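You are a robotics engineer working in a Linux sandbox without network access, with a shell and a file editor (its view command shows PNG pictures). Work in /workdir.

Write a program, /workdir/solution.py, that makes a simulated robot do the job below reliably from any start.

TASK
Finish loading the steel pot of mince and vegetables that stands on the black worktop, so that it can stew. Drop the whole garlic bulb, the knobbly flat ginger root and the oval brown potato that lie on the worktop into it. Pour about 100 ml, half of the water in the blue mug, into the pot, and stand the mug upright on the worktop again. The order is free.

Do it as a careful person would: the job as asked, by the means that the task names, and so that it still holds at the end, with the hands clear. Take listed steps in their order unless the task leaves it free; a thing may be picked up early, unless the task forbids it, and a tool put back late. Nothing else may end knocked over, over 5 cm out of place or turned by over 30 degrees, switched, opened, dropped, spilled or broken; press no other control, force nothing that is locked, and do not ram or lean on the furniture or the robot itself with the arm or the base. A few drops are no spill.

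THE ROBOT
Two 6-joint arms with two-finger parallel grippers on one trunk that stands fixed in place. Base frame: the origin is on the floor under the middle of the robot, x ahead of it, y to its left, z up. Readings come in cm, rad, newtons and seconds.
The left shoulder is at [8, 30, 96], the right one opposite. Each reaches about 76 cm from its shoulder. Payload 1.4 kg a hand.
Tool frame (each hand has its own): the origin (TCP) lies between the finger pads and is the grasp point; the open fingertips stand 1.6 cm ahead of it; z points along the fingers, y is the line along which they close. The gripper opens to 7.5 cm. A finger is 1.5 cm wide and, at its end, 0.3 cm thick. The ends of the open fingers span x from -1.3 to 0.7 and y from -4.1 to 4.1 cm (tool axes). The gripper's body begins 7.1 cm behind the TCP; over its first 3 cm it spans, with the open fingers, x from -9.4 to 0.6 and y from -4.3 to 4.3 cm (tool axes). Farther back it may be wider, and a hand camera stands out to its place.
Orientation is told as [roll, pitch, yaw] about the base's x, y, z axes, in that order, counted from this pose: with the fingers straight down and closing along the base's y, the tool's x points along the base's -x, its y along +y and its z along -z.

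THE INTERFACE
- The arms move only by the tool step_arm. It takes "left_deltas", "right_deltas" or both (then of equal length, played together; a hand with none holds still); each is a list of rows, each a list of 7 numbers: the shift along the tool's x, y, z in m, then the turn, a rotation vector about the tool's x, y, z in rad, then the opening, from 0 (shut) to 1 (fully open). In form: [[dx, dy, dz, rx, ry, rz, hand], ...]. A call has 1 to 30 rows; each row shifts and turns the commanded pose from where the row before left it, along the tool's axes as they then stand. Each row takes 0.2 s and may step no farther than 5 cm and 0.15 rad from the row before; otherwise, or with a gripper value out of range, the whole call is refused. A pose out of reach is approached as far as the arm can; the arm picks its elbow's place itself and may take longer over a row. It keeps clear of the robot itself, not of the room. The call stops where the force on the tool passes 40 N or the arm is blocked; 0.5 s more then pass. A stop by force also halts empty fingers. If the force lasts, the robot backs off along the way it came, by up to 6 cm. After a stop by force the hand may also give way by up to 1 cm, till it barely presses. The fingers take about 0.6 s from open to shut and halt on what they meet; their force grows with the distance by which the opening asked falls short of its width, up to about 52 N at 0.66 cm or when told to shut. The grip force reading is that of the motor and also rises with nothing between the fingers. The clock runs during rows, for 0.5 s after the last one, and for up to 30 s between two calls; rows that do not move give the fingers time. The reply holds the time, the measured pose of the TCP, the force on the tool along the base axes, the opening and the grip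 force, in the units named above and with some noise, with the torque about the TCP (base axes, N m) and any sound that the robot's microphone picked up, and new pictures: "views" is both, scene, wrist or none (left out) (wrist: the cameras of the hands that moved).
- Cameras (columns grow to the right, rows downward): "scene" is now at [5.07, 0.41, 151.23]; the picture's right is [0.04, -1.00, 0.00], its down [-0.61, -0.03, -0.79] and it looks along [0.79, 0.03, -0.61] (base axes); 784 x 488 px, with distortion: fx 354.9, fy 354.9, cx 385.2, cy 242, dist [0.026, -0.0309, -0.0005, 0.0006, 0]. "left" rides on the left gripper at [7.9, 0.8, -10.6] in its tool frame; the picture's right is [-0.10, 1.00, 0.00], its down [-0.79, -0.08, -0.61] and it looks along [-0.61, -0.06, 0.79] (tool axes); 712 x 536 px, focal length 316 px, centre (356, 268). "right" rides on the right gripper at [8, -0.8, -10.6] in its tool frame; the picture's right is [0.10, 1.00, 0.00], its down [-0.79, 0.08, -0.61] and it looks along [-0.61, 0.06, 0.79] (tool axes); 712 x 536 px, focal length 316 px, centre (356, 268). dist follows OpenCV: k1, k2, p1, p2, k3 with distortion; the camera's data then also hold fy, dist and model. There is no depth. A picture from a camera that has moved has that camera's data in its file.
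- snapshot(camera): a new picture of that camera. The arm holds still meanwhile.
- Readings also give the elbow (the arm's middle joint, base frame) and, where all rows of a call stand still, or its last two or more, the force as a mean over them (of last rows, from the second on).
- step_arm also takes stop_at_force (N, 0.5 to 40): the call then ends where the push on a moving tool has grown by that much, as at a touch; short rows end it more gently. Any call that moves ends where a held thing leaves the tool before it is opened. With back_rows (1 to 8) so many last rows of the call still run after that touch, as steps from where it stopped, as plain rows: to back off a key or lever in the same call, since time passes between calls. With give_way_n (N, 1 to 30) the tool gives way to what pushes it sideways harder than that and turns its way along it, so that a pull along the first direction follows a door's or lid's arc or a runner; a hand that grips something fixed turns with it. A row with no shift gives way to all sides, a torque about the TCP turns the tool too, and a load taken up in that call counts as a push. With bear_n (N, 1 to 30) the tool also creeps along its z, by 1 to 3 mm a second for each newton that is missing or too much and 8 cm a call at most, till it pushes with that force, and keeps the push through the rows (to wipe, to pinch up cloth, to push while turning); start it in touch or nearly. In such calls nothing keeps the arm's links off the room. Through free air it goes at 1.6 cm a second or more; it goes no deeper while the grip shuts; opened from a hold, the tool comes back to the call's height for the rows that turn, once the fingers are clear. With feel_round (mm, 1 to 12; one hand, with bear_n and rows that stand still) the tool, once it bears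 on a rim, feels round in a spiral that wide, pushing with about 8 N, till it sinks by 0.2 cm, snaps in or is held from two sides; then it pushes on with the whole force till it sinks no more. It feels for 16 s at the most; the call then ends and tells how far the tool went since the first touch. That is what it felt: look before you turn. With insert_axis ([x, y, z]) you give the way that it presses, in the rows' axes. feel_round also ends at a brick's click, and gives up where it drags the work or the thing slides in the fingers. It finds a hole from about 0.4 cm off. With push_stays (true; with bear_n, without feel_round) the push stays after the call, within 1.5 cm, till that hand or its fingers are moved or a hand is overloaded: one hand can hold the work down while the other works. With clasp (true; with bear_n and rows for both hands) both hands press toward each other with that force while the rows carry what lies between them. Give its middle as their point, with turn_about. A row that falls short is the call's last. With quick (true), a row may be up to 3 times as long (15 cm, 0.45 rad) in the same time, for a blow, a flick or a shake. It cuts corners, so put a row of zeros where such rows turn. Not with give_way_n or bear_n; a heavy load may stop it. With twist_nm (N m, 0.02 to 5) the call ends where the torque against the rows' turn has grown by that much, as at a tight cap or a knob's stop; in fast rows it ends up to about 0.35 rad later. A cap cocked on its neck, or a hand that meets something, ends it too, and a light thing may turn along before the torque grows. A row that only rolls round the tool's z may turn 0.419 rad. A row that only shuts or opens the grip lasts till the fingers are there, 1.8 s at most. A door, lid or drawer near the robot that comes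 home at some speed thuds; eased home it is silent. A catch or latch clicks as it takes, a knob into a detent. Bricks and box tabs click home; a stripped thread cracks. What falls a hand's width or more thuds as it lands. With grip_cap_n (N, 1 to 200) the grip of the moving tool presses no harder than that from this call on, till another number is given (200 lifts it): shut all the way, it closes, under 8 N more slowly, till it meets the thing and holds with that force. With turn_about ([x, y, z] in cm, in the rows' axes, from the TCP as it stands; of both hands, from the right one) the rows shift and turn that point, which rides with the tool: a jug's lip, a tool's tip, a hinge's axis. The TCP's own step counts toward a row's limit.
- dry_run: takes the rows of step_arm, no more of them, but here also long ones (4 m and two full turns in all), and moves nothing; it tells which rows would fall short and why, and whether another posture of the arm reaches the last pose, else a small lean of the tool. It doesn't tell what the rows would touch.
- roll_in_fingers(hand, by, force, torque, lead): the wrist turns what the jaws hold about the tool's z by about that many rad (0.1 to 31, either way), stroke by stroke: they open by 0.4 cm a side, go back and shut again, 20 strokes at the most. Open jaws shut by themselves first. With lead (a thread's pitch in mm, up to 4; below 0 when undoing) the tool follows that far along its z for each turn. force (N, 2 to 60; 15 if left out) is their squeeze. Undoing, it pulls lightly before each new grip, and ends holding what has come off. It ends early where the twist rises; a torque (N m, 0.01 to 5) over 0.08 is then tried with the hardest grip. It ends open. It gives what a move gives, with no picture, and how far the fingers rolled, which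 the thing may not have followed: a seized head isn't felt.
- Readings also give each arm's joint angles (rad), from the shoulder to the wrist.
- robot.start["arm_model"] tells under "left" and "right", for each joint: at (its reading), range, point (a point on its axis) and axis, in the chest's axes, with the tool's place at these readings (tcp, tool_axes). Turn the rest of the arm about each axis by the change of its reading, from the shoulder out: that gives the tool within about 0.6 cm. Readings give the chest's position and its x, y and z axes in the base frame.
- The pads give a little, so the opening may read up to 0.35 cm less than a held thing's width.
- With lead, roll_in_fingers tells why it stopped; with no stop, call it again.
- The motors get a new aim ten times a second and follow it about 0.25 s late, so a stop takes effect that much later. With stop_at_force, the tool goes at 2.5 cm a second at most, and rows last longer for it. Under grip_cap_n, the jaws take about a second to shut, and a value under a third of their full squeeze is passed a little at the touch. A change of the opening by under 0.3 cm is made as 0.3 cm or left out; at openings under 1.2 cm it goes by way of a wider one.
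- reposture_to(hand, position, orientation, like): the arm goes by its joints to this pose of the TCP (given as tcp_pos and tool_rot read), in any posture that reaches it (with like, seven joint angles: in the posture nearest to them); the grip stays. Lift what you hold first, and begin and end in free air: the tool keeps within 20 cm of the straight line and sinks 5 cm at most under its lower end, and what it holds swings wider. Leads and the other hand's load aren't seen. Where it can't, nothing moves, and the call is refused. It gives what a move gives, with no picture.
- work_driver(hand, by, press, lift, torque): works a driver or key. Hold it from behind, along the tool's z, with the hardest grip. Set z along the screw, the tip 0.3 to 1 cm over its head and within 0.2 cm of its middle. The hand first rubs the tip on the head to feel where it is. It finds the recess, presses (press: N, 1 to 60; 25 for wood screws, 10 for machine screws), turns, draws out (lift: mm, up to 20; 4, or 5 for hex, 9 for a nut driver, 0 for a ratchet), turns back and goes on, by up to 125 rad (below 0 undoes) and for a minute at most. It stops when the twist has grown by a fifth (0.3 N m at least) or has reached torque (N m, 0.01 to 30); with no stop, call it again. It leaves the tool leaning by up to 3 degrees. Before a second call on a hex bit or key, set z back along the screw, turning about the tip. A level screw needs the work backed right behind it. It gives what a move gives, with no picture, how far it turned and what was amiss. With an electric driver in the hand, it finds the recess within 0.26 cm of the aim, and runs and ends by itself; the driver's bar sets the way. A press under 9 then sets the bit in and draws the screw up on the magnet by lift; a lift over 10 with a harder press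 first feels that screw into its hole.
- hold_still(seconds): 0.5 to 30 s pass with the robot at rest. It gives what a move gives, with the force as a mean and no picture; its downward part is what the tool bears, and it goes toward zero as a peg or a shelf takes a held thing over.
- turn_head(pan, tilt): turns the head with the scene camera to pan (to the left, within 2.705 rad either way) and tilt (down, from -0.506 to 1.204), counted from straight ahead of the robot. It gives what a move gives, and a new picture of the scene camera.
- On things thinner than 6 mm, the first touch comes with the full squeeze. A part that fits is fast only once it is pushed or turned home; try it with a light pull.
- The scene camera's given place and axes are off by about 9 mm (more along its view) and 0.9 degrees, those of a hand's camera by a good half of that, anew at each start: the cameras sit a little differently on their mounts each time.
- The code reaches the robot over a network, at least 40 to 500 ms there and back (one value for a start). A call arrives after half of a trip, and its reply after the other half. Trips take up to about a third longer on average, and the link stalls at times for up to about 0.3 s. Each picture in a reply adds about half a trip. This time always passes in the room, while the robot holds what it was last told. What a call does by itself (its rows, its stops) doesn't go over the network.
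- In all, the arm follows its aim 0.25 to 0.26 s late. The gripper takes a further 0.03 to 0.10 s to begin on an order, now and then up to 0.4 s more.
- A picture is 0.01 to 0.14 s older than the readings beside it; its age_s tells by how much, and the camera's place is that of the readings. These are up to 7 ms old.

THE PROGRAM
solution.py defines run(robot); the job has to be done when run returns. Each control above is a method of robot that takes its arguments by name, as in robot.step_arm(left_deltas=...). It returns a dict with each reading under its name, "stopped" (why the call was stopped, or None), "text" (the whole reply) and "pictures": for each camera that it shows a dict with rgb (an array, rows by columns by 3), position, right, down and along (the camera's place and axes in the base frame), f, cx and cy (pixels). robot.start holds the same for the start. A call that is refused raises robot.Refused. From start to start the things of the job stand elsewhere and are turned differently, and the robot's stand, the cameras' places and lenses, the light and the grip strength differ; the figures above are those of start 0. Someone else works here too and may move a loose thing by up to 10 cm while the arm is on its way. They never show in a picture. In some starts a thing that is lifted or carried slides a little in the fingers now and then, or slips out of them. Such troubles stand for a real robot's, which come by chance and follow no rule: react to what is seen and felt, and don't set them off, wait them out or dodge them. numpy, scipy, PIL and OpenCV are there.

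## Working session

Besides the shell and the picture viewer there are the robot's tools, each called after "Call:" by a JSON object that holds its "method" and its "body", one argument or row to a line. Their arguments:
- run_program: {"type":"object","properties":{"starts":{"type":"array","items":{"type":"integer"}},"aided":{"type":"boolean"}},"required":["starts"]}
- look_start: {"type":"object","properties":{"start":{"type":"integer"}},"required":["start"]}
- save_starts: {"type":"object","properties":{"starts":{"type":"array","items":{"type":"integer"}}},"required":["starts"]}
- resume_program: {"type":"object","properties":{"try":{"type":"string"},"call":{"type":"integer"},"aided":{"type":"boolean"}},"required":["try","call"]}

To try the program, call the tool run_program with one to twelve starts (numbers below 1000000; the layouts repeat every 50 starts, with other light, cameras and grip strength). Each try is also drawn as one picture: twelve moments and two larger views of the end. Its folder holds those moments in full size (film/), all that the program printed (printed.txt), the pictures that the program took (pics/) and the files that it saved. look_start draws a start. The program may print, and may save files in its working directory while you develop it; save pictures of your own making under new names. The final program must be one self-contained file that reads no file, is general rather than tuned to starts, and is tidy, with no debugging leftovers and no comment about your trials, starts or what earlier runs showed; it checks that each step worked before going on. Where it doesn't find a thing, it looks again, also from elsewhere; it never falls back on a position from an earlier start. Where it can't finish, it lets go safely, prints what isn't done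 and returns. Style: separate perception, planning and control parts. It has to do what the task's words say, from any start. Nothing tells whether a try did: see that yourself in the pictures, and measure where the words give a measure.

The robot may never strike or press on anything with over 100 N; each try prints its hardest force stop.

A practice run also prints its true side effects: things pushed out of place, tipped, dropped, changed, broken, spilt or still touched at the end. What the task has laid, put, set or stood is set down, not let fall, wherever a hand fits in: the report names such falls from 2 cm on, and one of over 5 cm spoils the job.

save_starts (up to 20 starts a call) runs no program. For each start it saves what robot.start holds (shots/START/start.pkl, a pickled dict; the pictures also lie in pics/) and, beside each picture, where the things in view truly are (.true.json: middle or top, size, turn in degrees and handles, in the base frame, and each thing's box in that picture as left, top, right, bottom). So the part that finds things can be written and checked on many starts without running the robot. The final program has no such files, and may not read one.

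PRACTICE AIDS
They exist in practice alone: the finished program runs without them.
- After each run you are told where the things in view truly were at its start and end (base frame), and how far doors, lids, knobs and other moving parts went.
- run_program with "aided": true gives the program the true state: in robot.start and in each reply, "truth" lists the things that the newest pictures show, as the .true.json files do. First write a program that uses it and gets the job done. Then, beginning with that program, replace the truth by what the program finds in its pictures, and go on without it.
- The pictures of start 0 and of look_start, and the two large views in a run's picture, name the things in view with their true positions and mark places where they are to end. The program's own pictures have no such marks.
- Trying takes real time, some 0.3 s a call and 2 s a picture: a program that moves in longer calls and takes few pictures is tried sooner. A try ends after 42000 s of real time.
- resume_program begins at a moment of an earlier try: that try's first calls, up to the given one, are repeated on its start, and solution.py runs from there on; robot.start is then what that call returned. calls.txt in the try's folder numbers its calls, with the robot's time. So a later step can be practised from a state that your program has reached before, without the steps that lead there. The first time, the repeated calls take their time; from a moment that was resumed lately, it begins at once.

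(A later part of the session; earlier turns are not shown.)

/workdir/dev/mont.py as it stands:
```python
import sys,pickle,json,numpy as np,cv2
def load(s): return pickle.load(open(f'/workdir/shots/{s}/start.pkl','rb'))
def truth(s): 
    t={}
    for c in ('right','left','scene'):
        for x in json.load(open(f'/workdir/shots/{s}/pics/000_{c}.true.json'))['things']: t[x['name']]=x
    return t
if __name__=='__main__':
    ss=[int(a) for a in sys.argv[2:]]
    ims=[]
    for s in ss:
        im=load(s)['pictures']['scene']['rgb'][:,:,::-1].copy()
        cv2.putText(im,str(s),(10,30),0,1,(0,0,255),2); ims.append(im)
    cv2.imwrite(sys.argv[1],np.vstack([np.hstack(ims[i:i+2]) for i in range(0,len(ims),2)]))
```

View /workdir/view/m0.png

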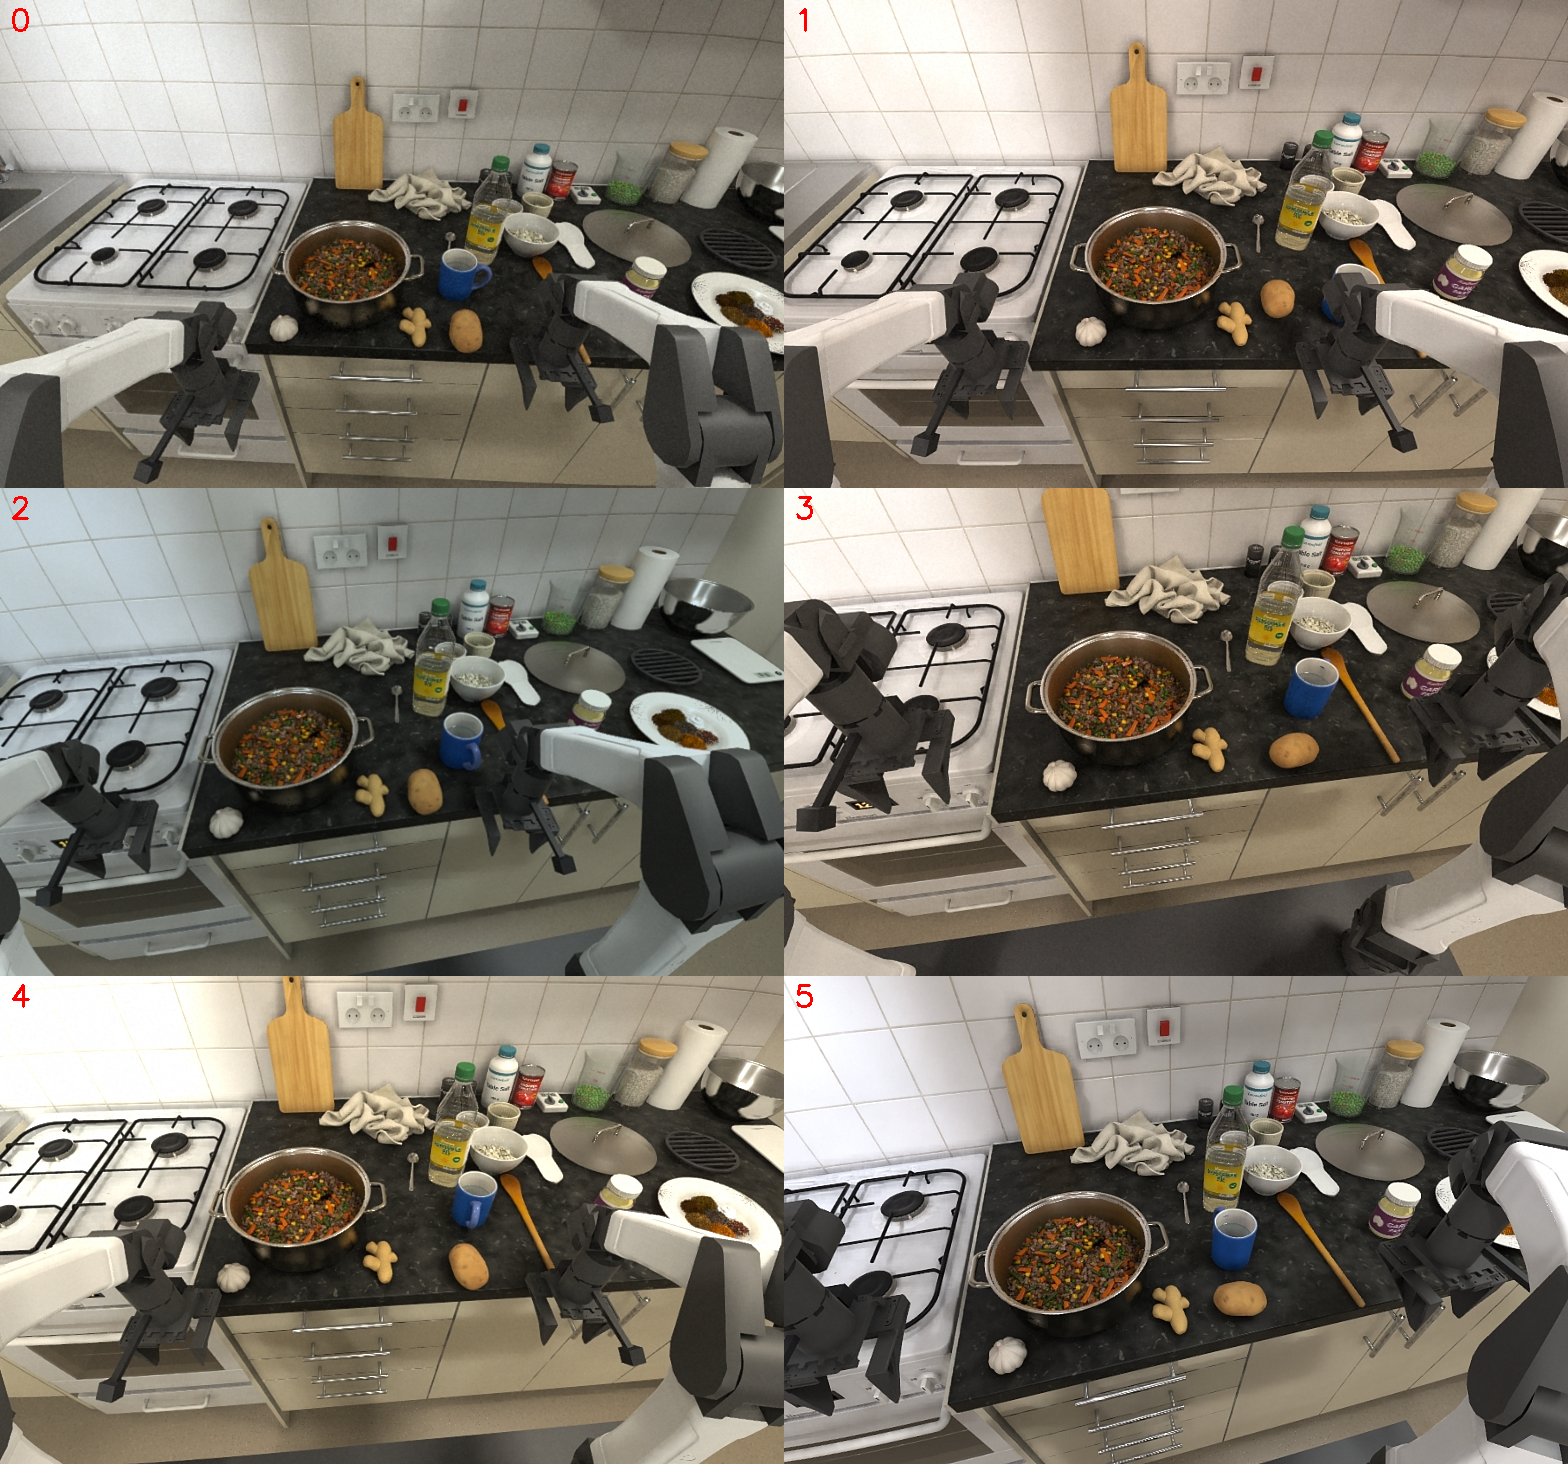

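```bash
cd /workdir; cat > dev/kin.py <<'E'
import math, pickle
import numpy as np
from scipy.spatial.transform import Rotation as Rot

DOWN = np.diag([-1.0, 1.0, -1.0])

def rotv(v): return Rot.from_rotvec(v).as_matrix()
def logr(R): return Rot.from_matrix(R).as_rotvec()
def rpy_to_R(rpy): return Rot.from_euler('xyz', rpy).as_matrix() @ DOWN
def R_to_rpy(R): return Rot.from_matrix(R @ DOWN.T).as_euler('xyz')
def axis_rot(a, t):
    K = np.array([[0,-a[2],a[1]],[a[2],0,-a[0]],[-a[1],a[0],0]])
    return np.eye(3)+math.sin(t)*K+(1-math.cos(t))*(K@K)
def toolR(heading, pitch, roll=0.0):
    return rotv([0,0,heading]) @ rotv([0,-pitch,0]) @ DOWN @ rotv([0,0,roll])

class Kin:
    def __init__(self, start, side):
        m = start['arm_model'][side]
        self.idx = [i for i,a in enumerate(m['axis']) if np.linalg.norm(a) > .5]
        ch = np.array(start['chest position'])
        self.at = np.array(m['at'])[self.idx]
        self.lo, self.hi = np.array(m['range'])[self.idx].T
        self.pt = np.array(m['point'])[self.idx]+ch
        ax = np.array(m['axis'])[self.idx]; self.ax = ax/np.linalg.norm(ax,axis=1)[:,None]
        self.p0 = np.array(m['tcp'])+ch
        self.R0 = Rot.from_matrix(np.array(m['tool_axes']).T).as_matrix()
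    def fk(self, q):
        R = np.eye(3); t = np.zeros(3); P=[]; A=[]
        for i in range(6):
            P.append(R@self.pt[i]+t); A.append(R@self.ax[i])
            Ri = axis_rot(self.ax[i], q[i]-self.at[i])
            t = t+R@(self.pt[i]-Ri@self.pt[i]); R = R@Ri
        return R@self.p0+t, R@self.R0, np.array(P), np.array(A)
    def ik(self, p, R, q0=None, it=60):
        q = np.array(self.at if q0 is None else q0, float)
        for _ in range(it):
            pp,RR,P,A = self.fk(q)
            e = np.r_[p-pp, 20*logr(R@RR.T)]
            if np.linalg.norm(e) < .02: return q, True
            J = np.vstack([np.cross(A,pp-P).T, 20*A.T])
            dq = J.T@np.linalg.solve(J@J.T+1.0*np.eye(6), e)
            dq *= min(1, .4/np.abs(dq).max())
            q = np.clip(q+dq, self.lo, self.hi)
        return q, False
E
cat > dev/exp_base.py <<'E'

class Arm:
    def __init__(self, robot, side, log):
        self.robot=robot; self.side=side; self.log=log
        self.kin=Kin(robot.start, side)
        self.last=robot.start
        self.cp,self.cR=self.pose(); self.open=1.0
    def pose(self):
        return np.array(self.last[self.side+'_tcp_pos']), rpy_to_R(self.last[self.side+'_tool_rot'])
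    def rows(self,p,R,step=3.0,turn=0.12):
        w=logr(self.cR.T@R); n=max(1,int(math.ceil(max(np.linalg.norm(p-self.cp)/step,np.linalg.norm(w)/turn))))
        d=(p-self.cp)/n; rows=[]
        for i in range(n):
            rows.append([*(self.cR.T@d/100),*(w/n),self.open]); self.cR=self.cR@rotv(w/n)
        self.cp=np.array(p,float)
        return [[float(x) for x in r] for r in rows]
    def send(self,rows,tag='',**kw):
        for i in range(0,len(rows),30):
            k=dict(kw)
            if i+30<len(rows): k.pop('views',None)
            self.last=self.robot.step_arm(**{self.side+'_deltas':rows[i:i+30]},**k)
            if self.last['stopped']: print('STOPPED',self.last['stopped']); break
        p,R=self.pose()
        print(tag,self.side,'t',self.last['clock'],'cmd',self.cp.round(2),'err',(p-self.cp).round(2),'rot err deg',np.degrees(logr(R@self.cR.T)).round(2),'F',self.last[self.side+'_force'],'w',self.last[self.side+'_width'],self.last[self.side+'_finger_force'],'q',self.last[self.side+'_joint angles'])
        self.log.append((tag,self.side,self.cp.copy(),self.cR.copy(),self.last))
        return self.last
    def go(self,p,R=None,tag='',step=3.0,turn=0.12,still=0,**kw):
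        rows=self.rows(np.array(p,float),self.cR if R is None else R,step,turn)
        return self.send(rows+[[0,0,0,0,0,0,self.open]]*still,tag,**kw)
    def grip(self,o,tag='grip',n=1,**kw):
        self.open=o
        return self.send([[0,0,0,0,0,0,o]]*n,tag,**kw)
def T(r,n):
    t=r['truth']
    if isinstance(t,dict): t=t.get('things',t)
    for x in t:
        if x['name']==n: return x
E
cat > dev/e1.py <<'E'

def run(robot):
    import os
    print(os.getcwd(), os.listdir('.'), os.path.exists('/workdir/dev'))
    print([k for k in robot.start], dir(robot))
    print(robot.start['truth'])
    log=[]
    try:
        R=Arm(robot,'right',log); L=Arm(robot,'left',log)
        for a,s in ((R,-1),(L,1)):
            a.go([28,a.cp[1],a.cp[2]],tag='back')
            a.go([28,a.cp[1],112],tag='up')
            r=a.go([25,s*42,115],toolR(s*0.5,0.2),tag='park',views='both')
        print(r['text'])
        mug=np.array(T(robot.start,'mug')['centre']); pot=np.array(T(robot.start,'steel pot')['centre'])
        r=robot.turn_head(pan=0,tilt=0.85); log.append(('head',None,None,None,r)); print(r['text'])
        hd=math.atan2(mug[1]+30,mug[0]-6); u=np.array([math.cos(hd),math.sin(hd),0])
        for k,(back,z,pt) in enumerate([(18,112,0.0),(10,112,0.35),(5,110,0.6),(0,108,0.7),(-2,106,0.8)]):
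            p=mug-u*back; p[2]=z
            print('ik',R.kin.ik(p,toolR(hd,pt)))
            r=R.go(p,toolR(hd,pt),tag='mug%d'%k,views='both',still=2)
            print(T(r,'mug'))
        print(robot.dry_run(right_deltas=[[0,0,0.1,0,0,0,1]])['text'])
    finally:
        pickle.dump(log,open('log.pkl','wb'))
E
cat dev/kin.py dev/exp_base.py dev/e1.py > solution.py
python3 - <<'E'
import sys; sys.path.insert(0,'dev')
from mont import *; from kin import *
d=load(0); k=Kin(d,'right')
print(k.fk(k.at)[:2], rpy_to_R(d['right_tool_rot']))
for z in (94,100,106,112):
  out=[]
  for pt in (0,10,20,30,40,50,60,75,90):
    best=None;q=None
    for x in range(35,85):
        q2,ok=k.ik(np.array([x,-30,z]),toolR(0,math.radians(pt)),q)
        if ok: best=x;q=q2
    out.append((pt,best-6))
  print(z,out)
E
```

```text
(array([ 39.86, -29.73,  88.47]), array([[-0.99994419, -0.00802601,  0.00687051],
       [-0.0079746 ,  0.99994024,  0.00747773],
       [-0.00693012,  0.00742252, -0.99994844]])) [[-0.999935   -0.00904866  0.00693649]
 [-0.00899966  0.99993456  0.00706266]
 [-0.00699994  0.00699977 -0.999951  ]]
94 [(0, 42), (10, 48), (20, 52), (30, 57), (40, 62), (50, 66), (60, 70), (75, 75), (90, 77)]
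100 [(0, 35), (10, 43), (20, 49), (30, 54), (40, 59), (50, 63), (60, 68), (75, 73), (90, 76)]Traceback (most recent call last):
  File "<stdin>", line 12, in <module>
TypeError: unsupported operand type(s) for -: 'NoneType' and 'int'
```

Call:
{"method": "run_program", "body": {
  "starts": [0],
  "aided": true
}}

```text
start 0: the program ran to its end; ended at 25 s after 13 calls; force stops 0; side effects: none; picture: runs/002_start0/film.png
truly, at the start (base frame, cm): garlic bulb middle [50.9, 22.0, 94.6], turned -90.0 degrees; steel pot middle [63.9, 10.0, 97.3], turned -90.0 degrees; ginger root middle [52.9, -5.0, 93.4], turned 0.0 degrees; potato middle [51.4, -15.0, 94.6], turned 0.0 degrees; mug middle [64.9, -16.5, 96.7], turned -96.0 degrees; black worktop top [84.0, -51.0, 92.0], turned -90.0 degrees; wooden spoon middle [62.0, -38.0, 92.6], turned 0.0 degrees; front right burner knob middle [57.3, 38.0, 82.8], turned to 0.0 degrees (shut 0.0, open 170.0); garlic paste jar middle [64.0, -55.0, 97.1], turned -90.0 degrees; jar lid middle [64.0, -55.0, 102.0], turned -90.0 degrees; left pan cupboard door middle [52.9, -39.1, 51.6], turned to 0.0 degrees (shut 0.0, open 108.0); sunflower oil bottle middle [78.4, -23.0, 105.6], turned -120.0 degrees; onion bowl middle [81.4, -35.5, 95.7], turned -90.0 degrees
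truly, at the end (base frame, cm): garlic bulb middle [50.9, 22.0, 94.6], turned -90.0 degrees; steel pot middle [63.9, 10.0, 97.3], turned -90.0 degrees; ginger root middle [52.9, -5.0, 93.4], turned 0.0 degrees; potato middle [51.4, -15.0, 94.6], turned 0.0 degrees; mug middle [64.9, -16.5, 96.7], turned -96.0 degrees; black worktop top [84.0, -51.0, 92.0], turned -90.0 degrees; wooden spoon middle [62.0, -38.0, 92.6], turned 0.0 degrees; jar lid middle [64.0, -55.0, 102.0], turned -90.0 degrees; garlic paste jar middle [64.0, -55.0, 97.1], turned -90.0 degrees; sunflower oil bottle middle [78.4, -23.0, 105.6], turned -120.0 degrees; onion bowl middle [81.4, -35.5, 95.7], turned -90.0 degrees; lid middle [78.4, -23.0, 118.7], turned -120.0 degrees; teaspoon middle [80.4, -15.0, 92.7], turned -10.0 degrees; spoon rest middle [83.4, -49.0, 93.2], turned 2.0 degrees; ginger dish middle [96.4, -33.5, 94.3], turned -90.0 degrees; back right burner knob middle [57.3, 45.5, 82.8], turned to 0.0 degrees (shut 0.0, open 170.0)
truly, parts that move: front right burner knob turns from 0 (shut) to 170 (open) degrees: 0 at the start, 0 to 0 on the way, 0 at the end; left pan cupboard door turns from 0 (shut) to 108 (open) degrees: 0 at the start, 0 to 0 on the way, 0 at the end; back right burner knob turns from 0 (shut) to 170 (open) degrees: 0 at the start, 0 to 0 on the way, 0 at the end
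 96.01]
chest axes: [[1.0, 0.0, 0.0], [0.0, 1.0, 0.0], [0.0, 0.0, 1.0]]
head pan, tilt: [0.002, 0.85]
ik (array([ 2.24894181e-01,  8.52260895e-01,  3.49100000e-02,  1.53589000e+00,
        1.57076118e+00, -2.46609388e-04]), False)
mug0 right t 15.3 cmd [ 47.35 -20.52 112.  ] err [-10.75 -10.49  -7.14] rot err deg [ -0.24  -6.87 -20.31] F [-5.4, 0.2, -4.2] w 7.5 0.1 q [-0.035, 0.234, 0.0, 1.274, 1.517, 1.593, 0.094]
{'name': 'mug', 'centre': [64.9, -16.5, 96.7], 'size': [11.6, 7.8, 9.5], 'yaw': -96.0, 'tilt': 0, 'foot_top_z': [92.0, 101.5], 'handles': [[64.4, -21.8, 97.5]]}
ik (array([ 2.24922025e-01,  9.11607023e-01,  3.49100000e-02,  1.53589000e+00,
        1.57062076e+00, -2.14346846e-04]), False)
mug1 right t 17.6 cmd [ 55.15 -18.73 112.  ] err [-10.71 -13.16  -6.61] rot err deg [ -0.56  -5.62 -20.24] F [3.9, 0.9, 2.8] w 7.5 0.1 q [-0.035, 0.229, 0.0, 1.29, 1.18, 1.623, 0.079]
{'name': 'mug', 'centre': [64.9, -16.5, 96.7], 'size': [11.6, 7.8, 9.5], 'yaw': -96.0, 'tilt': 0, 'foot_top_z': [92.0, 101.5], 'handles': [[64.4, -21.8, 97.5]]}
ik (array([ 2.24927734e-01,  9.70685620e-01,  3.49100000e-02,  1.48952899e+00,
        1.57054710e+00, -1.77666099e-04]), False)
mug2 right t 19.9 cmd [ 60.03 -17.62 110.  ] err [-10.55 -14.88  -6.19] rot err deg [ -0.27  -5.09 -19.78] F [1.9, 0.3, 0.1] w 7.5 0.1 q [-0.04, 0.178, 0.0, 1.506, 0.771, 1.63, 0.056]
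{'name': 'mug', 'centre': [64.9, -16.5, 96.7], 'size': [11.6, 7.8, 9.5], 'yaw': -96.0, 'tilt': 0, 'foot_top_z': [92.0, 101.5], 'handles': [[64.4, -21.8, 97.5]]}
ik (array([ 2.24949068e-01,  1.04771269e+00,  3.49100000e-02,  1.30889346e+00,
        1.57053296e+00, -1.38499557e-04]), False)
mug3 right t 22.1 cmd [ 64.9 -16.5 108. ] err [-10.82 -16.71  -5.43] rot err deg [ -0.49  -5.45 -19.94] F [-5.2, 0.4, -1.1] w 7.5 0.0 q [-0.049, 0.267, 0.0, 1.501, 0.581, 1.635, 0.044]
{'name': 'mug', 'centre': [64.9, -16.5, 96.7], 'size': [11.6, 7.8, 9.5], 'yaw': -96.0, 'tilt': 0, 'foot_top_z': [92.0, 101.5], 'handles': [[64.4, -21.8, 97.5]]}
ik (array([ 2.24951659e-01,  1.09869352e+00,  3.49100000e-02,  1.17482288e+00,
        1.57051045e+00, -1.21814753e-04]), False)
mug4 right t 24.0 cmd [ 66.85 -16.05 106.  ] err [-10.14 -17.3   -4.6 ] rot err deg [ -0.33  -6.6  -19.84] F [-3.3, 0.0, 0.2] w 7.5 0.0 q [-0.047, 0.281, 0.0, 1.6, 0.347, 1.635, 0.035]
{'name': 'mug', 'centre': [64.9, -16.5, 96.7], 'size': [11.6, 7.8, 9.5], 'yaw': -96.0, 'tilt': 0, 'foot_top_z': [92.0, 101.5], 'handles': [[64.4, -21.8, 97.5]]}
every row is in reach
```

```bash
cd /workdir; ls -R runs/002_start0 | head -60; cat runs/002_start0/calls.txt; cut -c1-600 runs/002_start0/printed.txt | head -70
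```

```text
runs/002_start0:
calls.txt
film
film.png
log.pkl
pics
printed.txt
solution.py

runs/002_start0/film:
00_0s.png
01_6s.png
02_11s.png
03_11s.png
04_13s.png
05_15s.png
06_18s.png
07_20s.png
08_22s.png
09_22s.png
10_24s.png
11_25s.png

runs/002_start0/pics:
000_left.json
000_left.png
000_right.json
000_right.png
000_scene.json
000_scene.png
003_right.json
003_right.png
003_scene.json
003_scene.png
006_left.json
006_left.png
006_scene.json
006_scene.png
007_scene.json
007_scene.png
008_right.json
008_right.png
008_scene.json
008_scene.png
009_right.json
009_right.png
009_scene.json
009_scene.png
010_right.json
010_right.png
010_scene.json
010_scene.png
011_right.json
011_right.png
011_scene.json
011_scene.png
012_right.json
012_right.png
012_scene.json
012_scene.png
1 1.6 s step_arm
2 3.7 s step_arm
3 5.6 s step_arm
4 7.1 s step_arm
5 9.2 s step_arm
6 11.1 s step_arm
7 13.0 s turn_head
8 15.3 s step_arm
9 17.6 s step_arm
10 19.9 s step_arm
11 22.1 s step_arm
12 24.0 s step_arm
13 24.8 s dry_run
/workdir/runs/002_start0 ['.link', 'solution.py', 'printed.txt', 'pics'] True
['stopped', 'text', 'clock', 'left_tcp_pos', 'left_tool_rot', 'left_force', 'left_wrist_torque', 'left_width', 'left_finger_force', 'left_joint angles', 'left_elbow', 'right_tcp_pos', 'right_tool_rot', 'right_force', 'right_wrist_torque', 'right_width', 'right_finger_force', 'right_joint angles', 'right_elbow', 'chest position', 'chest axes', 'head pan, tilt', 'truth', 'pictures', 'arm_model'] ['Refused', '__class__', '__delattr__', '__dict__', '__dir__', '__doc__', '__eq__', '__firstlineno__', '__format__', '__ge__', '__getattr__', '__getattribute__', '__getstate__', '__gt__', '__hash__', '__
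[{'name': 'garlic bulb', 'centre': [50.9, 22.0, 94.6], 'size': [5.6, 5.6, 5.1], 'yaw': -90.0, 'tilt': 0, 'foot_top_z': [92.0, 97.1]}, {'name': 'steel pot', 'centre': [63.9, 10.0, 97.3], 'size': [34.1, 27.8, 10.7], 'yaw': -90.0, 'tilt': 0, 'foot_top_z': [92.0, 102.7], 'handles': [[63.9, -6.3, 100.3], [63.9, 26.4, 100.3]]}, {'name': 'ginger root', 'centre': [52.9, -5.0, 93.4], 'size': [9.3, 6.6, 2.8], 'yaw': 0.0, 'tilt': 0, 'foot_top_z': [92.0, 94.8]}, {'name': 'potato', 'centre': [51.4, -15.0, 94.6], 'size': [9.1, 6.5, 5.3], 'yaw': 0.0, 'tilt': 0, 'foot_top_z': [92.0, 97.3]}, {'name': 'mug', 'c
back right t 1.6 cmd [ 28.   -29.74  88.46] err [-0.04 -0.04 -0.1 ] rot err deg [-0.    0.4  -0.11] F [5.9, 0.7, -0.8] w 7.5 0.1 q [0.005, 0.045, 0.0, 2.173, 0.923, 1.564, -0.002]
up right t 3.7 cmd [ 28.   -29.74 112.  ] err [ 0.01  0.03 -8.45] rot err deg [ 0.   -0.17 -0.  ] F [-4.0, 0.0, -2.8] w 7.5 0.2 q [0.007, -0.019, 0.0, 1.621, 1.531, 1.564, -0.002]
park right t 5.6 cmd [ 25. -42. 115.] err [-0.23 -0.16 -8.82] rot err deg [0.3  1.01 0.13] F [0.5, 0.1, -1.9] w 7.5 0.1 q [-0.567, -0.129, 0.0, 1.599, 1.491, 1.562, -0.068]
back left t 7.1 cmd [28.   29.99 88.54] err [ 0.16 -0.03 -0.09] rot err deg [-0.05  0.23 -0.17] F [2.7, 0.3, 0.0] w 7.5 0.2 q [0.007, 0.054, 0.0, 2.161, 0.93, 1.578, -0.005]
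up left t 9.2 cmd [ 28.    29.99 112.  ] err [-0.16  0.05 -8.7 ] rot err deg [-0.06  0.12 -0.06] F [-2.3, -0.5, -3.3] w 7.5 0.1 q [0.003, -0.017, 0.0, 1.632, 1.529, 1.578, -0.005]
park left t 11.1 cmd [ 25.  42. 115.] err [-0.03 -0.21 -8.83] rot err deg [-0.39  0.96 -0.15] F [-1.0, -1.5, -4.0] w 7.5 0.1 q [-0.552, -0.131, 0.0, 1.602, 1.489, 1.564, -0.054]
clock: 11.1
left_tcp_pos: [24.97, 41.79, 106.17]
left_tool_rot: [0.002, -0.182, 0.497]
left_force: [-1.0, -1.5, -4.0]
left_wrist_torque: [0.02, 0.04, 0.06]
left_width: 7.5
left_finger_force: 0.1
left_joint angles: [-0.552, -0.131, 0.0, 1.602, 1.489, 1.564, -0.054]
left_elbow: [4.8, 29.2, 122.18]
right_tcp_pos: [24.78, -42.16, 106.21]
right_tool_rot: [-0.005, -0.182, -0.497]
right_force: [-0.1, -0.1, -0.7]
right_wrist_torque: [-0.02, 0.08, -0.02]
right_width: 7.5
right_finger_force: 0.1
right_joint angles: [-0.567, -0.129, 0.0, 1.599, 1.491, 1.562, -0.068]
right_elbow: [4.8, -29.2, 122.19]
left joints allow a turn about the tool's z of: [2.094, -2.269]
chest position: [-0.02, 0.01, 96.01]
chest axes: [[1.0, 0.0, 0.0], [0.0, 1.0, 0.0], [0.0, 0.0, 1.0]]
head pan, tilt: [0.044, 0.654]
clock: 13.0
left_tcp_pos: [24.97, 41.83, 106.2]
left_tool_rot: [0.0, -0.183, 0.499]
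left_force: [1.3, -1.1, -2.9]
left_wrist_torque: [0.04, 0.04, 0.01]
left_width: 7.5
left_finger_force: 0.0
left_joint angles: [-0.555, -0.133, 0.0, 1.6, 1.489, 1.562, -0.054]
left_elbow: [4.71, 29.2, 122.18]
right_tcp_pos: [24.78, -42.17, 106.22]
right_tool_rot: [-0.005, -0.183, -0.499]
right_force: [0.9, -0.5, -1.4]
right_wrist_torque: [-0.02, 0.05, -0.09]
right_width: 7.5
right_finger_force: 0.0
right_joint angles: [-0.567, -0.129, 0.0, 1.599, 1.491, 1.562, -0.068]
right_elbow: [4.8, -29.2, 122.19]
chest position: [-0.02, 0.01, 96.01]
chest axes: [[1.0, 0.0, 0.0], [0.0, 1.0, 0.0], [0.0, 0.0, 1.0]]
head pan, tilt: [0.002, 0.85]
ik (array([ 2.24894181e-01,  8.52260895e-01,  3.49100000e-02,  1.53589000e+00,
        1.57076118e+00, -2.46609388e-04]), False)
mug0 right t 15.3 cmd [ 47.35 -20.52 112.  ] err [-10.75 -10.49  -7.14] rot err deg [ -0.24  -6.87 -20.31] F [-5.4, 0.2, -4.2] w 7.5 0.1 q [-0.035, 0.234, 0.0, 1.274, 1.517, 1.593, 0.094]
{'name': 'mug', 'centre': [64.9, -16.5, 96.7], 'size': [11.6, 7.8, 9.5], 'yaw': -96.0, 'tilt': 0, 'foot_top_z': [92.0, 101.5], 'handles': [[64.4, -21.8, 97.5]]}
ik (array([ 2.24922025e-01,  9.11607023e-01,  3.49100000e-02,  1.53589000e+00,
        1.57062076e+00, -2.14346846e-04]), False)
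mug1 right t 17.6 cmd [ 55.15 -18.73 112.  ] err [-10.71 -13.16  -6.61] rot err deg [ -0.56  -5.62 -20.24] F [3.9, 0.9, 2.8] w 7.5 0.1 q [-0.035, 0.229, 0.0, 1.29, 1.18, 1.623, 0.079]
{'name': 'mug', 'centre': [64.9, -16.5, 96.7], 'size': [11.6, 7.8, 9.5], 'yaw': -96.0, 'tilt': 0, 'foot_top_z': [92.0, 101.5], 'handles': [[64.4, -21.8, 97.5]]}
ik (array([ 2.24927734e-01,  9.70685620e-01,  3.49100000e-02,  1.48952899e+00,
        1.57054710e+00, -1.77666099e-04]), False)
mug2 right t 19.9 cmd [ 60.03 -17.62 110.  ] err [-10.55 -14.88  -6.19] rot err deg [ -0.27  -5.09 -19.78] F [1.9, 0.3, 0.1] w 7.5 0.1 q [-0.04, 0.178, 0.0, 1.506, 0.771, 1.63, 0.056]
{'name': 'mug', 'centre': [64.9, -16.5, 96.7], 'size': [11.6, 7.8, 9.5], 'yaw': -96.0, 'tilt': 0, 'foot_top_z': [92.0, 101.5], 'handles': [[64.4, -21.8, 97.5]]}
ik (array([ 2.24949068e-01,  1.04771269e+00,  3.49100000e-02,  1.30889346e+00,
        1.57053296e+00, -1.38499557e-04]), False)
mug3 right t 22.1 cmd [ 64.9 -16.5 108. ] err [-10.82 -16.71  -5.43] rot err deg [ -0.49  -5.45 -19.94] F [-5.2, 0.4, -1.1] w 7.5 0.0 q [-0.049, 0.267, 0.0, 1.501, 0.581, 1.635, 0.044]
{'name': 'mug', 'centre': [64.9, -16.5, 96.7], 'size': [11.6, 7.8, 9.5], 'yaw': -96.0, 'tilt': 0, 'foot_top_z': [92.0, 101.5], 'handles': [[64.4, -21.8, 97.5]]}
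ik (array([ 2.24951659e-01,  1.09869352e+00,  3.49100000e-02,  1.17482288e+00,
        1.57051045e+00, -1.21814753e-04]), False)
mug4 right t 24.0 cmd [ 66.85 -16.05 106.  ] err [-10.14 -17.3   -4.6 ] rot err deg [ -0.33  -6.6  -19.84] F [-3.3, 0.0, 0.2] w 7.5 0.0 q [-0.047, 0.281, 0.0, 1.6, 0.347, 1.635, 0.035]
{'name': 'mug', 'centre': [64.9, -16.5, 96.7], 'size': [11.6, 7.8, 9.5], 'yaw': -96.0, 'tilt': 0, 'foot_top_z': [92.0, 101.5], 'handles': [[64.4, -21.8, 97.5]]}
```

View /workdir/runs/002_start0/film.png

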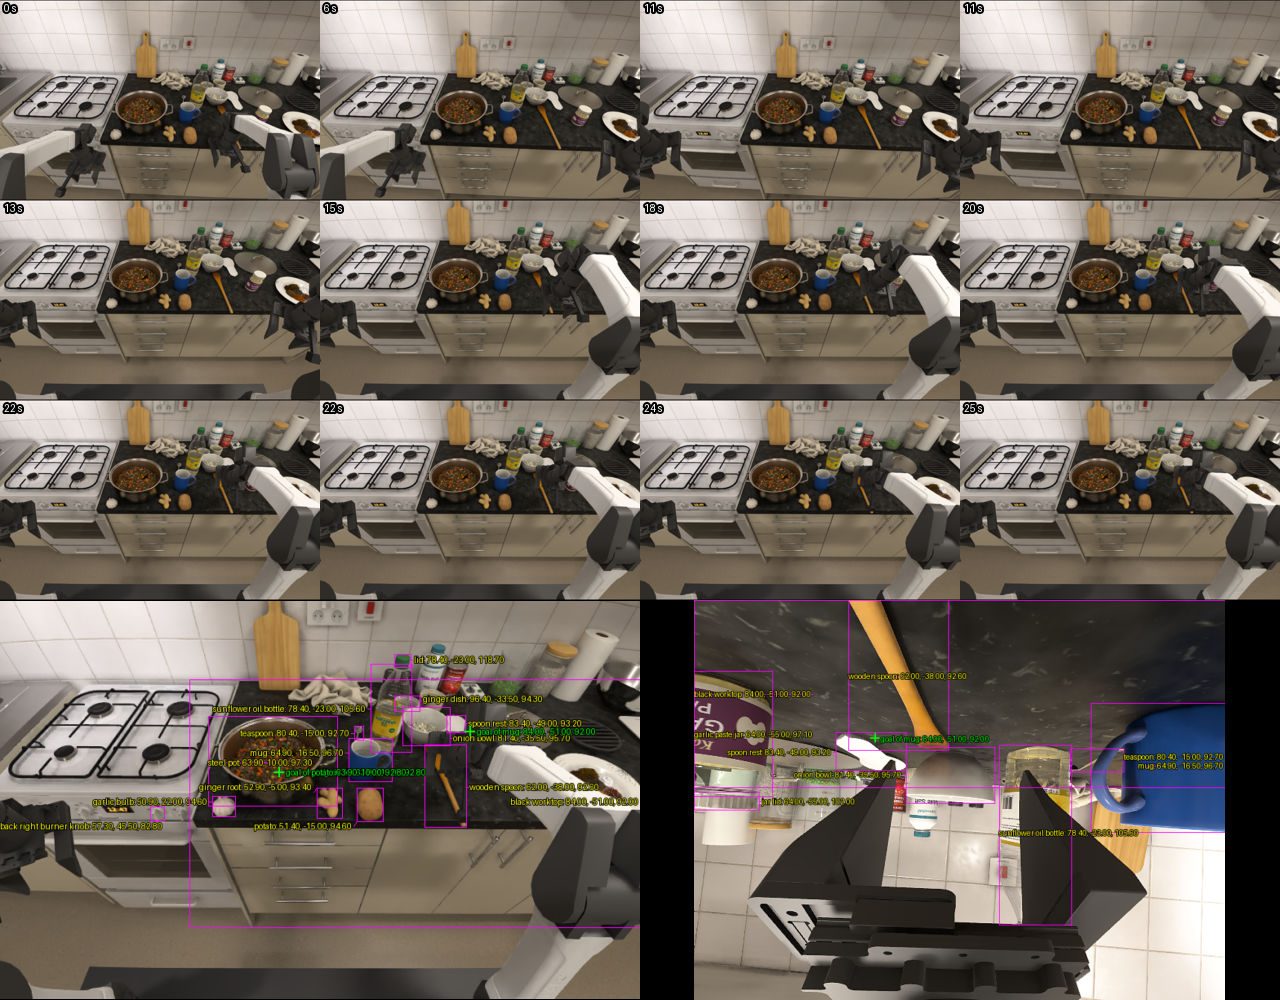

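```bash
cd /workdir; python3 - <<'E'
import sys; sys.path.insert(0,'dev')
from mont import *; from kin import *
d=load(0); k=Kin(d,'right')
# planar map by FK sampling
from collections import defaultdict
res=defaultdict(list)
for q2 in np.arange(k.lo[1]+.05,k.hi[1]-.05,.02):
  for q3 in np.arange(.25,k.hi[2]-.05,.02):
    e=np.array([8,96])+26.4*np.array([math.sin(q2),math.cos(q2)])
    w=e+25.23*np.array([math.sin(q2+q3-.2395),math.cos(q2+q3-.2395)])
    for pt in (-10,0,10,20,30,40,50,60,70,80,90):
        q4=math.pi-math.radians(pt)-q2-q3
        if abs(q4)>1.48: continue
        a=math.radians(pt)
        p=w+24.06*np.array([math.sin(a),-math.cos(a)])+4.4*np.array([-math.cos(a),-math.sin(a)])
        res[(int(round(p[1])),pt)].append(p[0]-6)
for z in (94,97,100,103,106,109,112,115,118,121,124):
    print(z,' '.join(f"{pt}:[{min(res[z,pt]):.0f},{max(res[z,pt]):.0f}]" for pt in (-10,0,10,20,30,40,50,60,70,80,90) if res[z,pt]))
print(k.fk(np.array([0,.5,1.2,math.pi-1.7-.5,math.pi/2,0]))[0])
q2,q3,a=.5,1.2,.5
e=np.array([8,96])+26.4*np.array([math.sin(q2),math.cos(q2)])
w=e+25.23*np.array([math.sin(q2+q3-.2395),math.cos(q2+q3-.2395)])
print(w+24.06*np.array([math.sin(a),-math.cos(a)])+4.4*np.array([-math.cos(a),-math.sin(a)]))
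for s in range(20):
    t=truth(s); o=[]
    for n,y0 in (('garlic bulb',30),('ginger root',-30),('ginger root',30),('potato',-30),('mug',-30),('steel pot',-30),('steel pot',30)):
        c=t[n]['centre']; o.append('%s %.0f@%.0f'%(n[:3]+('L' if y0>0 else 'R'),math.hypot(c[0]-6,c[1]-y0),math.degrees(math.atan2(c[1]-y0,c[0]-6))))
    print(s,*o, 'potyaw',t['potato']['yaw'],'mugyaw',t['mug']['yaw'])
import cv2
im=cv2.imread('shots/3/pics/000_scene.png')
a=cv2.resize(im[90:360,0:200],None,fx=3,fy=3,interpolation=cv2.INTER_CUBIC)
im=cv2.imread('runs/002_start0/pics/008_scene.png')
b=cv2.resize(im[80:350,540:784],None,fx=3,fy=3,interpolation=cv2.INTER_CUBIC)
o=np.hstack([a,b]); o=(255*(o/255.)**.55).astype(np.uint8)
cv2.imwrite('view/g.png',o)
E
```

```text
94 -10:[3,34] 0:[3,42] 10:[4,48] 20:[4,53] 30:[4,58] 40:[6,62] 50:[12,67] 60:[17,71] 70:[21,74] 80:[32,76] 90:[36,78]
97 -10:[9,29] 0:[7,39] 10:[6,45] 20:[6,51] 30:[5,56] 40:[5,61] 50:[9,65] 60:[15,70] 70:[19,73] 80:[23,76] 90:[34,77]
100 0:[12,34] 10:[9,42] 20:[7,49] 30:[6,54] 40:[5,59] 50:[5,64] 60:[12,68] 70:[18,72] 80:[22,75] 90:[31,77]
103 10:[14,38] 20:[10,47] 30:[8,52] 40:[6,58] 50:[5,62] 60:[8,67] 70:[15,71] 80:[20,74] 90:[23,76]
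106 10:[25,27] 20:[14,43] 30:[10,50] 40:[7,55] 50:[6,61] 60:[4,65] 70:[12,70] 80:[17,73] 90:[22,76]
109 20:[19,37] 30:[13,47] 40:[9,53] 50:[7,58] 60:[4,64] 70:[6,68] 80:[15,72] 90:[20,75]
112 30:[17,43] 40:[11,50] 50:[8,56] 60:[5,61] 70:[2,67] 80:[10,70] 90:[17,74]
115 30:[25,35] 40:[15,47] 50:[10,53] 60:[6,59] 70:[3,64] 80:[-0,69] 90:[13,72]
118 40:[20,42] 50:[13,50] 60:[8,56] 70:[4,62] 80:[0,67] 90:[5,71]
121 50:[17,45] 60:[10,53] 70:[5,59] 80:[1,64] 90:[-3,69]
124 50:[23,39] 60:[13,48] 70:[7,56] 80:[2,62] 90:[-3,66]
[ 53.36757834 -29.986599    98.7825402 ]
[53.40713992 98.72120837]
0 garL 46@-10 ginR 53@28 ginL 59@-37 potR 48@18 mugR 60@13 steR 70@35 steL 61@-19 potyaw 0.0 mugyaw -96.0
1 garL 40@-24 ginR 43@23 ginL 58@-48 potR 45@10 mugR 42@-9 steR 59@33 steL 57@-29 potyaw 169.0 mugyaw -151.0
2 garL 36@-13 ginR 45@34 ginL 51@-43 potR 39@23 mugR 44@6 steR 63@40 steL 52@-22 potyaw 0.0 mugyaw -171.0
3 garL 36@-28 ginR 38@25 ginL 55@-52 potR 31@3 mugR 45@-8 steR 55@35 steL 53@-33 potyaw 113.0 mugyaw -45.0
4 garL 38@-12 ginR 46@33 ginL 52@-42 potR 37@14 mugR 50@6 steR 64@39 steL 54@-22 potyaw 18.0 mugyaw 166.0
5 garL 35@-24 ginR 39@29 ginL 53@-50 potR 33@12 mugR 46@6 steR 56@37 steL 52@-30 potyaw 90.0 mugyaw 7.0
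6 garL 37@-1 ginR 51@39 ginL 48@-36 potR 49@28 mugR 45@14 steR 69@43 steL 52@-14 potyaw 180.0 mugyaw 65.0
7 garL 40@-22 ginR 43@25 ginL 57@-47 potR 36@13 mugR 51@-0 steR 60@34 steL 57@-28 potyaw -83.0 mugyaw -15.0
8 garL 39@-17 ginR 45@29 ginL 55@-44 potR 37@18 mugR 51@6 steR 62@36 steL 55@-25 potyaw 92.0 mugyaw 123.0
9 garL 38@-14 ginR 46@31 ginL 53@-43 potR 37@12 mugR 47@15 steR 63@38 steL 54@-23 potyaw -99.0 mugyaw -93.0
10 garL 37@-21 ginR 42@29 ginL 54@-47 potR 37@16 mugR 48@1 steR 59@36 steL 54@-28 potyaw 0.0 mugyaw 1.0
11 garL 39@-17 ginR 44@29 ginL 55@-45 potR 43@17 mugR 44@0 steR 62@36 steL 55@-25 potyaw 0.0 mugyaw 135.0
12 garL 40@-24 ginR 42@23 ginL 58@-48 potR 38@-4 mugR 49@-0 steR 59@32 steL 58@-30 potyaw -86.0 mugyaw -82.0
13 garL 34@-23 ginR 39@31 ginL 52@-50 potR 33@18 mugR 44@10 steR 56@38 steL 51@-30 potyaw 0.0 mugyaw -105.0
14 garL 48@-13 ginR 54@24 ginL 62@-38 potR 47@15 mugR 59@4 steR 71@32 steL 64@-21 potyaw 97.0 mugyaw -131.0
15 garL 39@-18 ginR 44@29 ginL 55@-45 potR 38@12 mugR 50@12 steR 62@36 steL 55@-25 potyaw -73.0 mugyaw 97.0
16 garL 38@-12 ginR 46@33 ginL 52@-42 potR 40@22 mugR 51@10 steR 64@39 steL 54@-22 potyaw 0.0 mugyaw -17.0
17 garL 38@-15 ginR 45@30 ginL 54@-44 potR 38@21 mugR 45@2 steR 63@37 steL 55@-24 potyaw -174.0 mugyaw -138.0
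18 garL 47@-2 ginR 58@32 ginL 57@-31 potR 48@20 mugR 62@11 steR 76@38 steL 62@-13 potyaw -103.0 mugyaw -11.0
19 garL 39@-17 ginR 45@29 ginL 55@-44 potR 45@16 mugR 46@0 steR 62@36 steL 55@-25 potyaw -168.0 mugyaw -160.0
```

View /workdir/view/g.png

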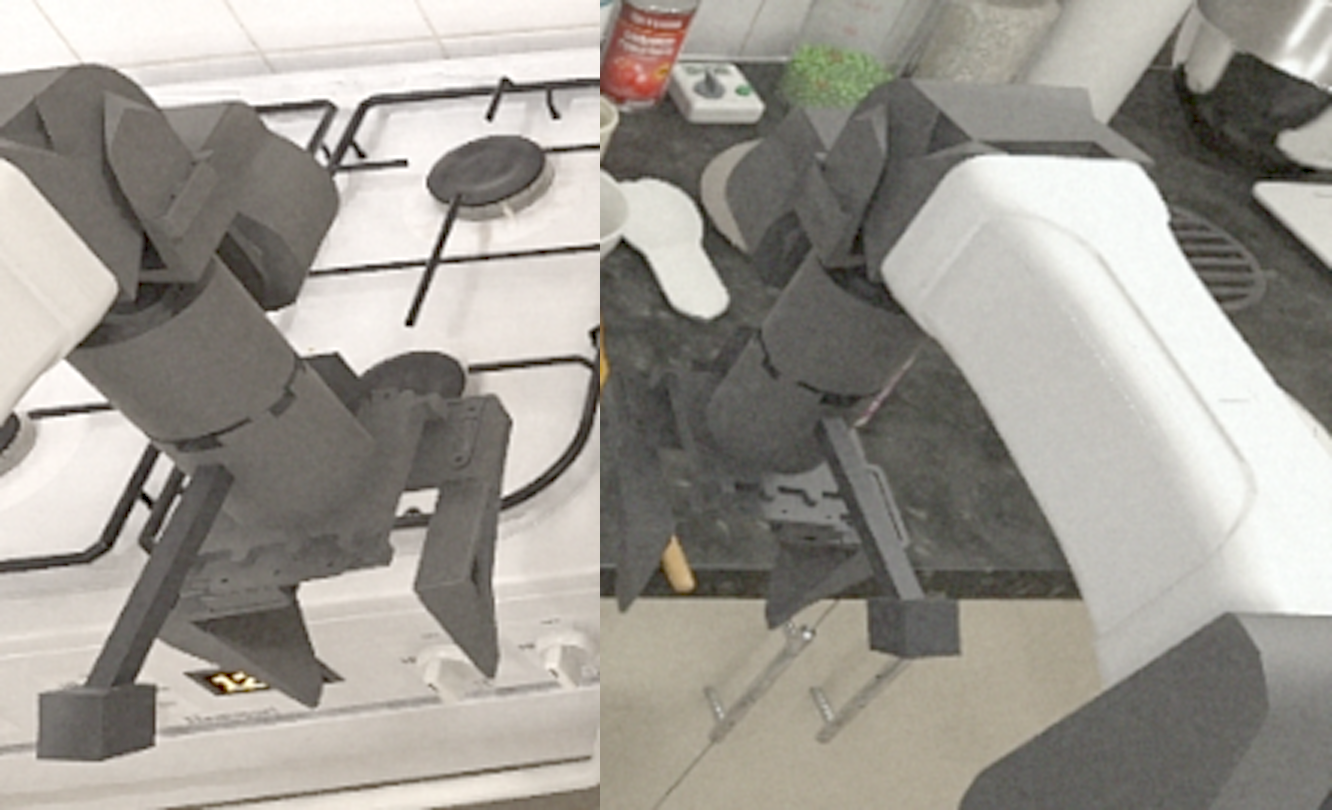

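```bash
cd /workdir; cat >> dev/kin.py <<'E'

def ik_closed(side, p, R):
    """vectorised; returns q (..,6) in right-arm sign convention and margin (rad; <0 unreachable)"""
    s = 1.0 if side=='left' else -1.0
    x,y,z = R[...,:,0],R[...,:,1],R[...,:,2]
    W = p-16.67*z-4.41*x-np.array([6,30*s,96.])
    q1 = np.arctan2(W[...,1],W[...,0])
    r = np.stack([np.cos(q1),np.sin(q1),0*q1],-1); n=np.stack([-np.sin(q1),np.cos(q1),0*q1],-1)
    zn = (z*n).sum(-1); d5=np.arcsin(np.clip(zn,-1,1))
    pitch = np.arctan2((z*r).sum(-1),-z[...,2])
    a5 = -np.cos(pitch)[...,None]*r-np.sin(pitch)[...,None]*np.array([0,0,1.])
    q6 = np.arctan2((a5*y).sum(-1),(a5*x).sum(-1))
    u = np.hypot(W[...,0],W[...,1])-2-7.4*np.sin(pitch); v=W[...,2]+7.4*np.cos(pitch)
    d=np.hypot(u,v); l1,l2=26.4,25.23
    c=(d*d-l1*l1-l2*l2)/(2*l1*l2); bend=np.arccos(np.clip(c,-1,1))
    q2=np.arctan2(u,v)-np.arctan2(l2*np.sin(bend),l1+l2*np.cos(bend)); q3=bend+.2395
    q4=math.pi-pitch-q2-q3
    m=np.minimum.reduce([1.536-abs(q4),1.536-abs(d5),2.06-abs(q6),(l1+l2-d)/10,3.05-q3,q2+1.53])
    return np.stack([q1,q2,q3,q4,d5,q6],-1),m
E
cat > dev/e2.py <<'E'

def run(robot):
    log=[]
    try:
        R=Arm(robot,'right',log); L=Arm(robot,'left',log)
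        for a,s in ((R,-1),(L,1)):
            a.go([a.cp[0]-2,a.cp[1],101],tag='up')
            r=a.go([27,s*42,111],toolR(s*0.5,0.6),tag='park')
        r=robot.turn_head(pan=-0.15,tilt=0.85); log.append(('head',None,None,None,r))
        M=T(r,'mug'); mug=np.array(M['centre']); pot=np.array(T(r,'steel pot')['centre'])
        hd=math.atan2(mug[1]+30,mug[0]-6); u=np.array([math.cos(hd),math.sin(hd),0]); n=np.array([-u[1],u[0],0]); Z=np.array([0,0,1.])
        base=mug.copy(); base[2]=0
        for k,(back,z,pt) in enumerate([(8,112,0.6),(2,109,0.5),(0,105,0.35),(-3,105,0.42),(-4,110,0.62)]):
            p=base-u*back+Z*z
            print('ik',ik_closed('right',p,toolR(hd,pt)))
            r=R.go(p,toolR(hd,pt),tag='mug%d'%k,views='wrist',still=2)
        # pinch on the side away from the handle
        h=np.array(M['handles'][0])-mug; sg=-1 if h@n>0 else 1
        g=base+sg*n*3.7; Rg=toolR(hd,0.35)
        R.open=0.5
        R.go(g+Z*105,Rg,tag='above',views='both',still=2)
        R.go(g+Z*100.2,Rg,tag='in',views='both',step=1,still=2)
        r=R.grip(0.0,n=5,views='both'); print(T(r,'mug'))
        r=R.go(g+Z*103,Rg,tag='lift',views='both',step=.5,still=2); print(T(r,'mug'))
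        r=robot.hold_still(seconds=5)
        r=R.go(g+Z*105,Rg,tag='lift',views='both',step=.5,still=2); print(T(r,'mug'))
        r=R.go(g+Z*114,toolR(hd,0.35+.45),tag='tilt',views='both',step=1,turn=.04,still=2); print(T(r,'mug'))
        print(r['text'])
    finally:
        pickle.dump(log,open('log.pkl','wb'))
E
cat dev/kin.py dev/exp_base.py dev/e2.py > solution.py
python3 - <<'E'
import sys; sys.path.insert(0,'dev')
from mont import *; from kin import *
d=load(0)
for side in ('right','left'):
  k=Kin(d,side)
  for q in ([.3,.5,1.2,.7,1.9,.6],[-.3,.9,.8,-.4,1.0,-1.2]):
    p,R=k.fk(np.array(q))[:2]; print(side,q,ik_closed(side,p,R))
E
```

```text
right [0.3, 0.5, 1.2, 0.7, 1.9, 0.6] (array([ 0.30064609,  0.49847716,  1.1993379 ,  0.70224452, -0.32965097,
       -0.60038867]), np.float64(0.5829334072395639))
right [-0.3, 0.9, 0.8, -0.4, 1.0, -1.2] (array([-0.30022667,  0.89561076,  0.80696423, -0.40276992,  0.57098083,
        1.19997207]), np.float64(0.2063221728845342))
left [0.3, 0.5, 1.2, 0.7, 1.9, 0.6] (array([-0.30029076,  0.49826135,  1.20034274,  0.70137952,  0.32935992,
        0.6000806 ]), np.float64(0.5841309568475801))
left [-0.3, 0.9, 0.8, -0.4, 1.0, -1.2] (array([ 0.30051342,  0.89650082,  0.80557547, -0.40222356, -0.57140692,
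       -1.19987848]), np.float64(0.20532029413555009))
```

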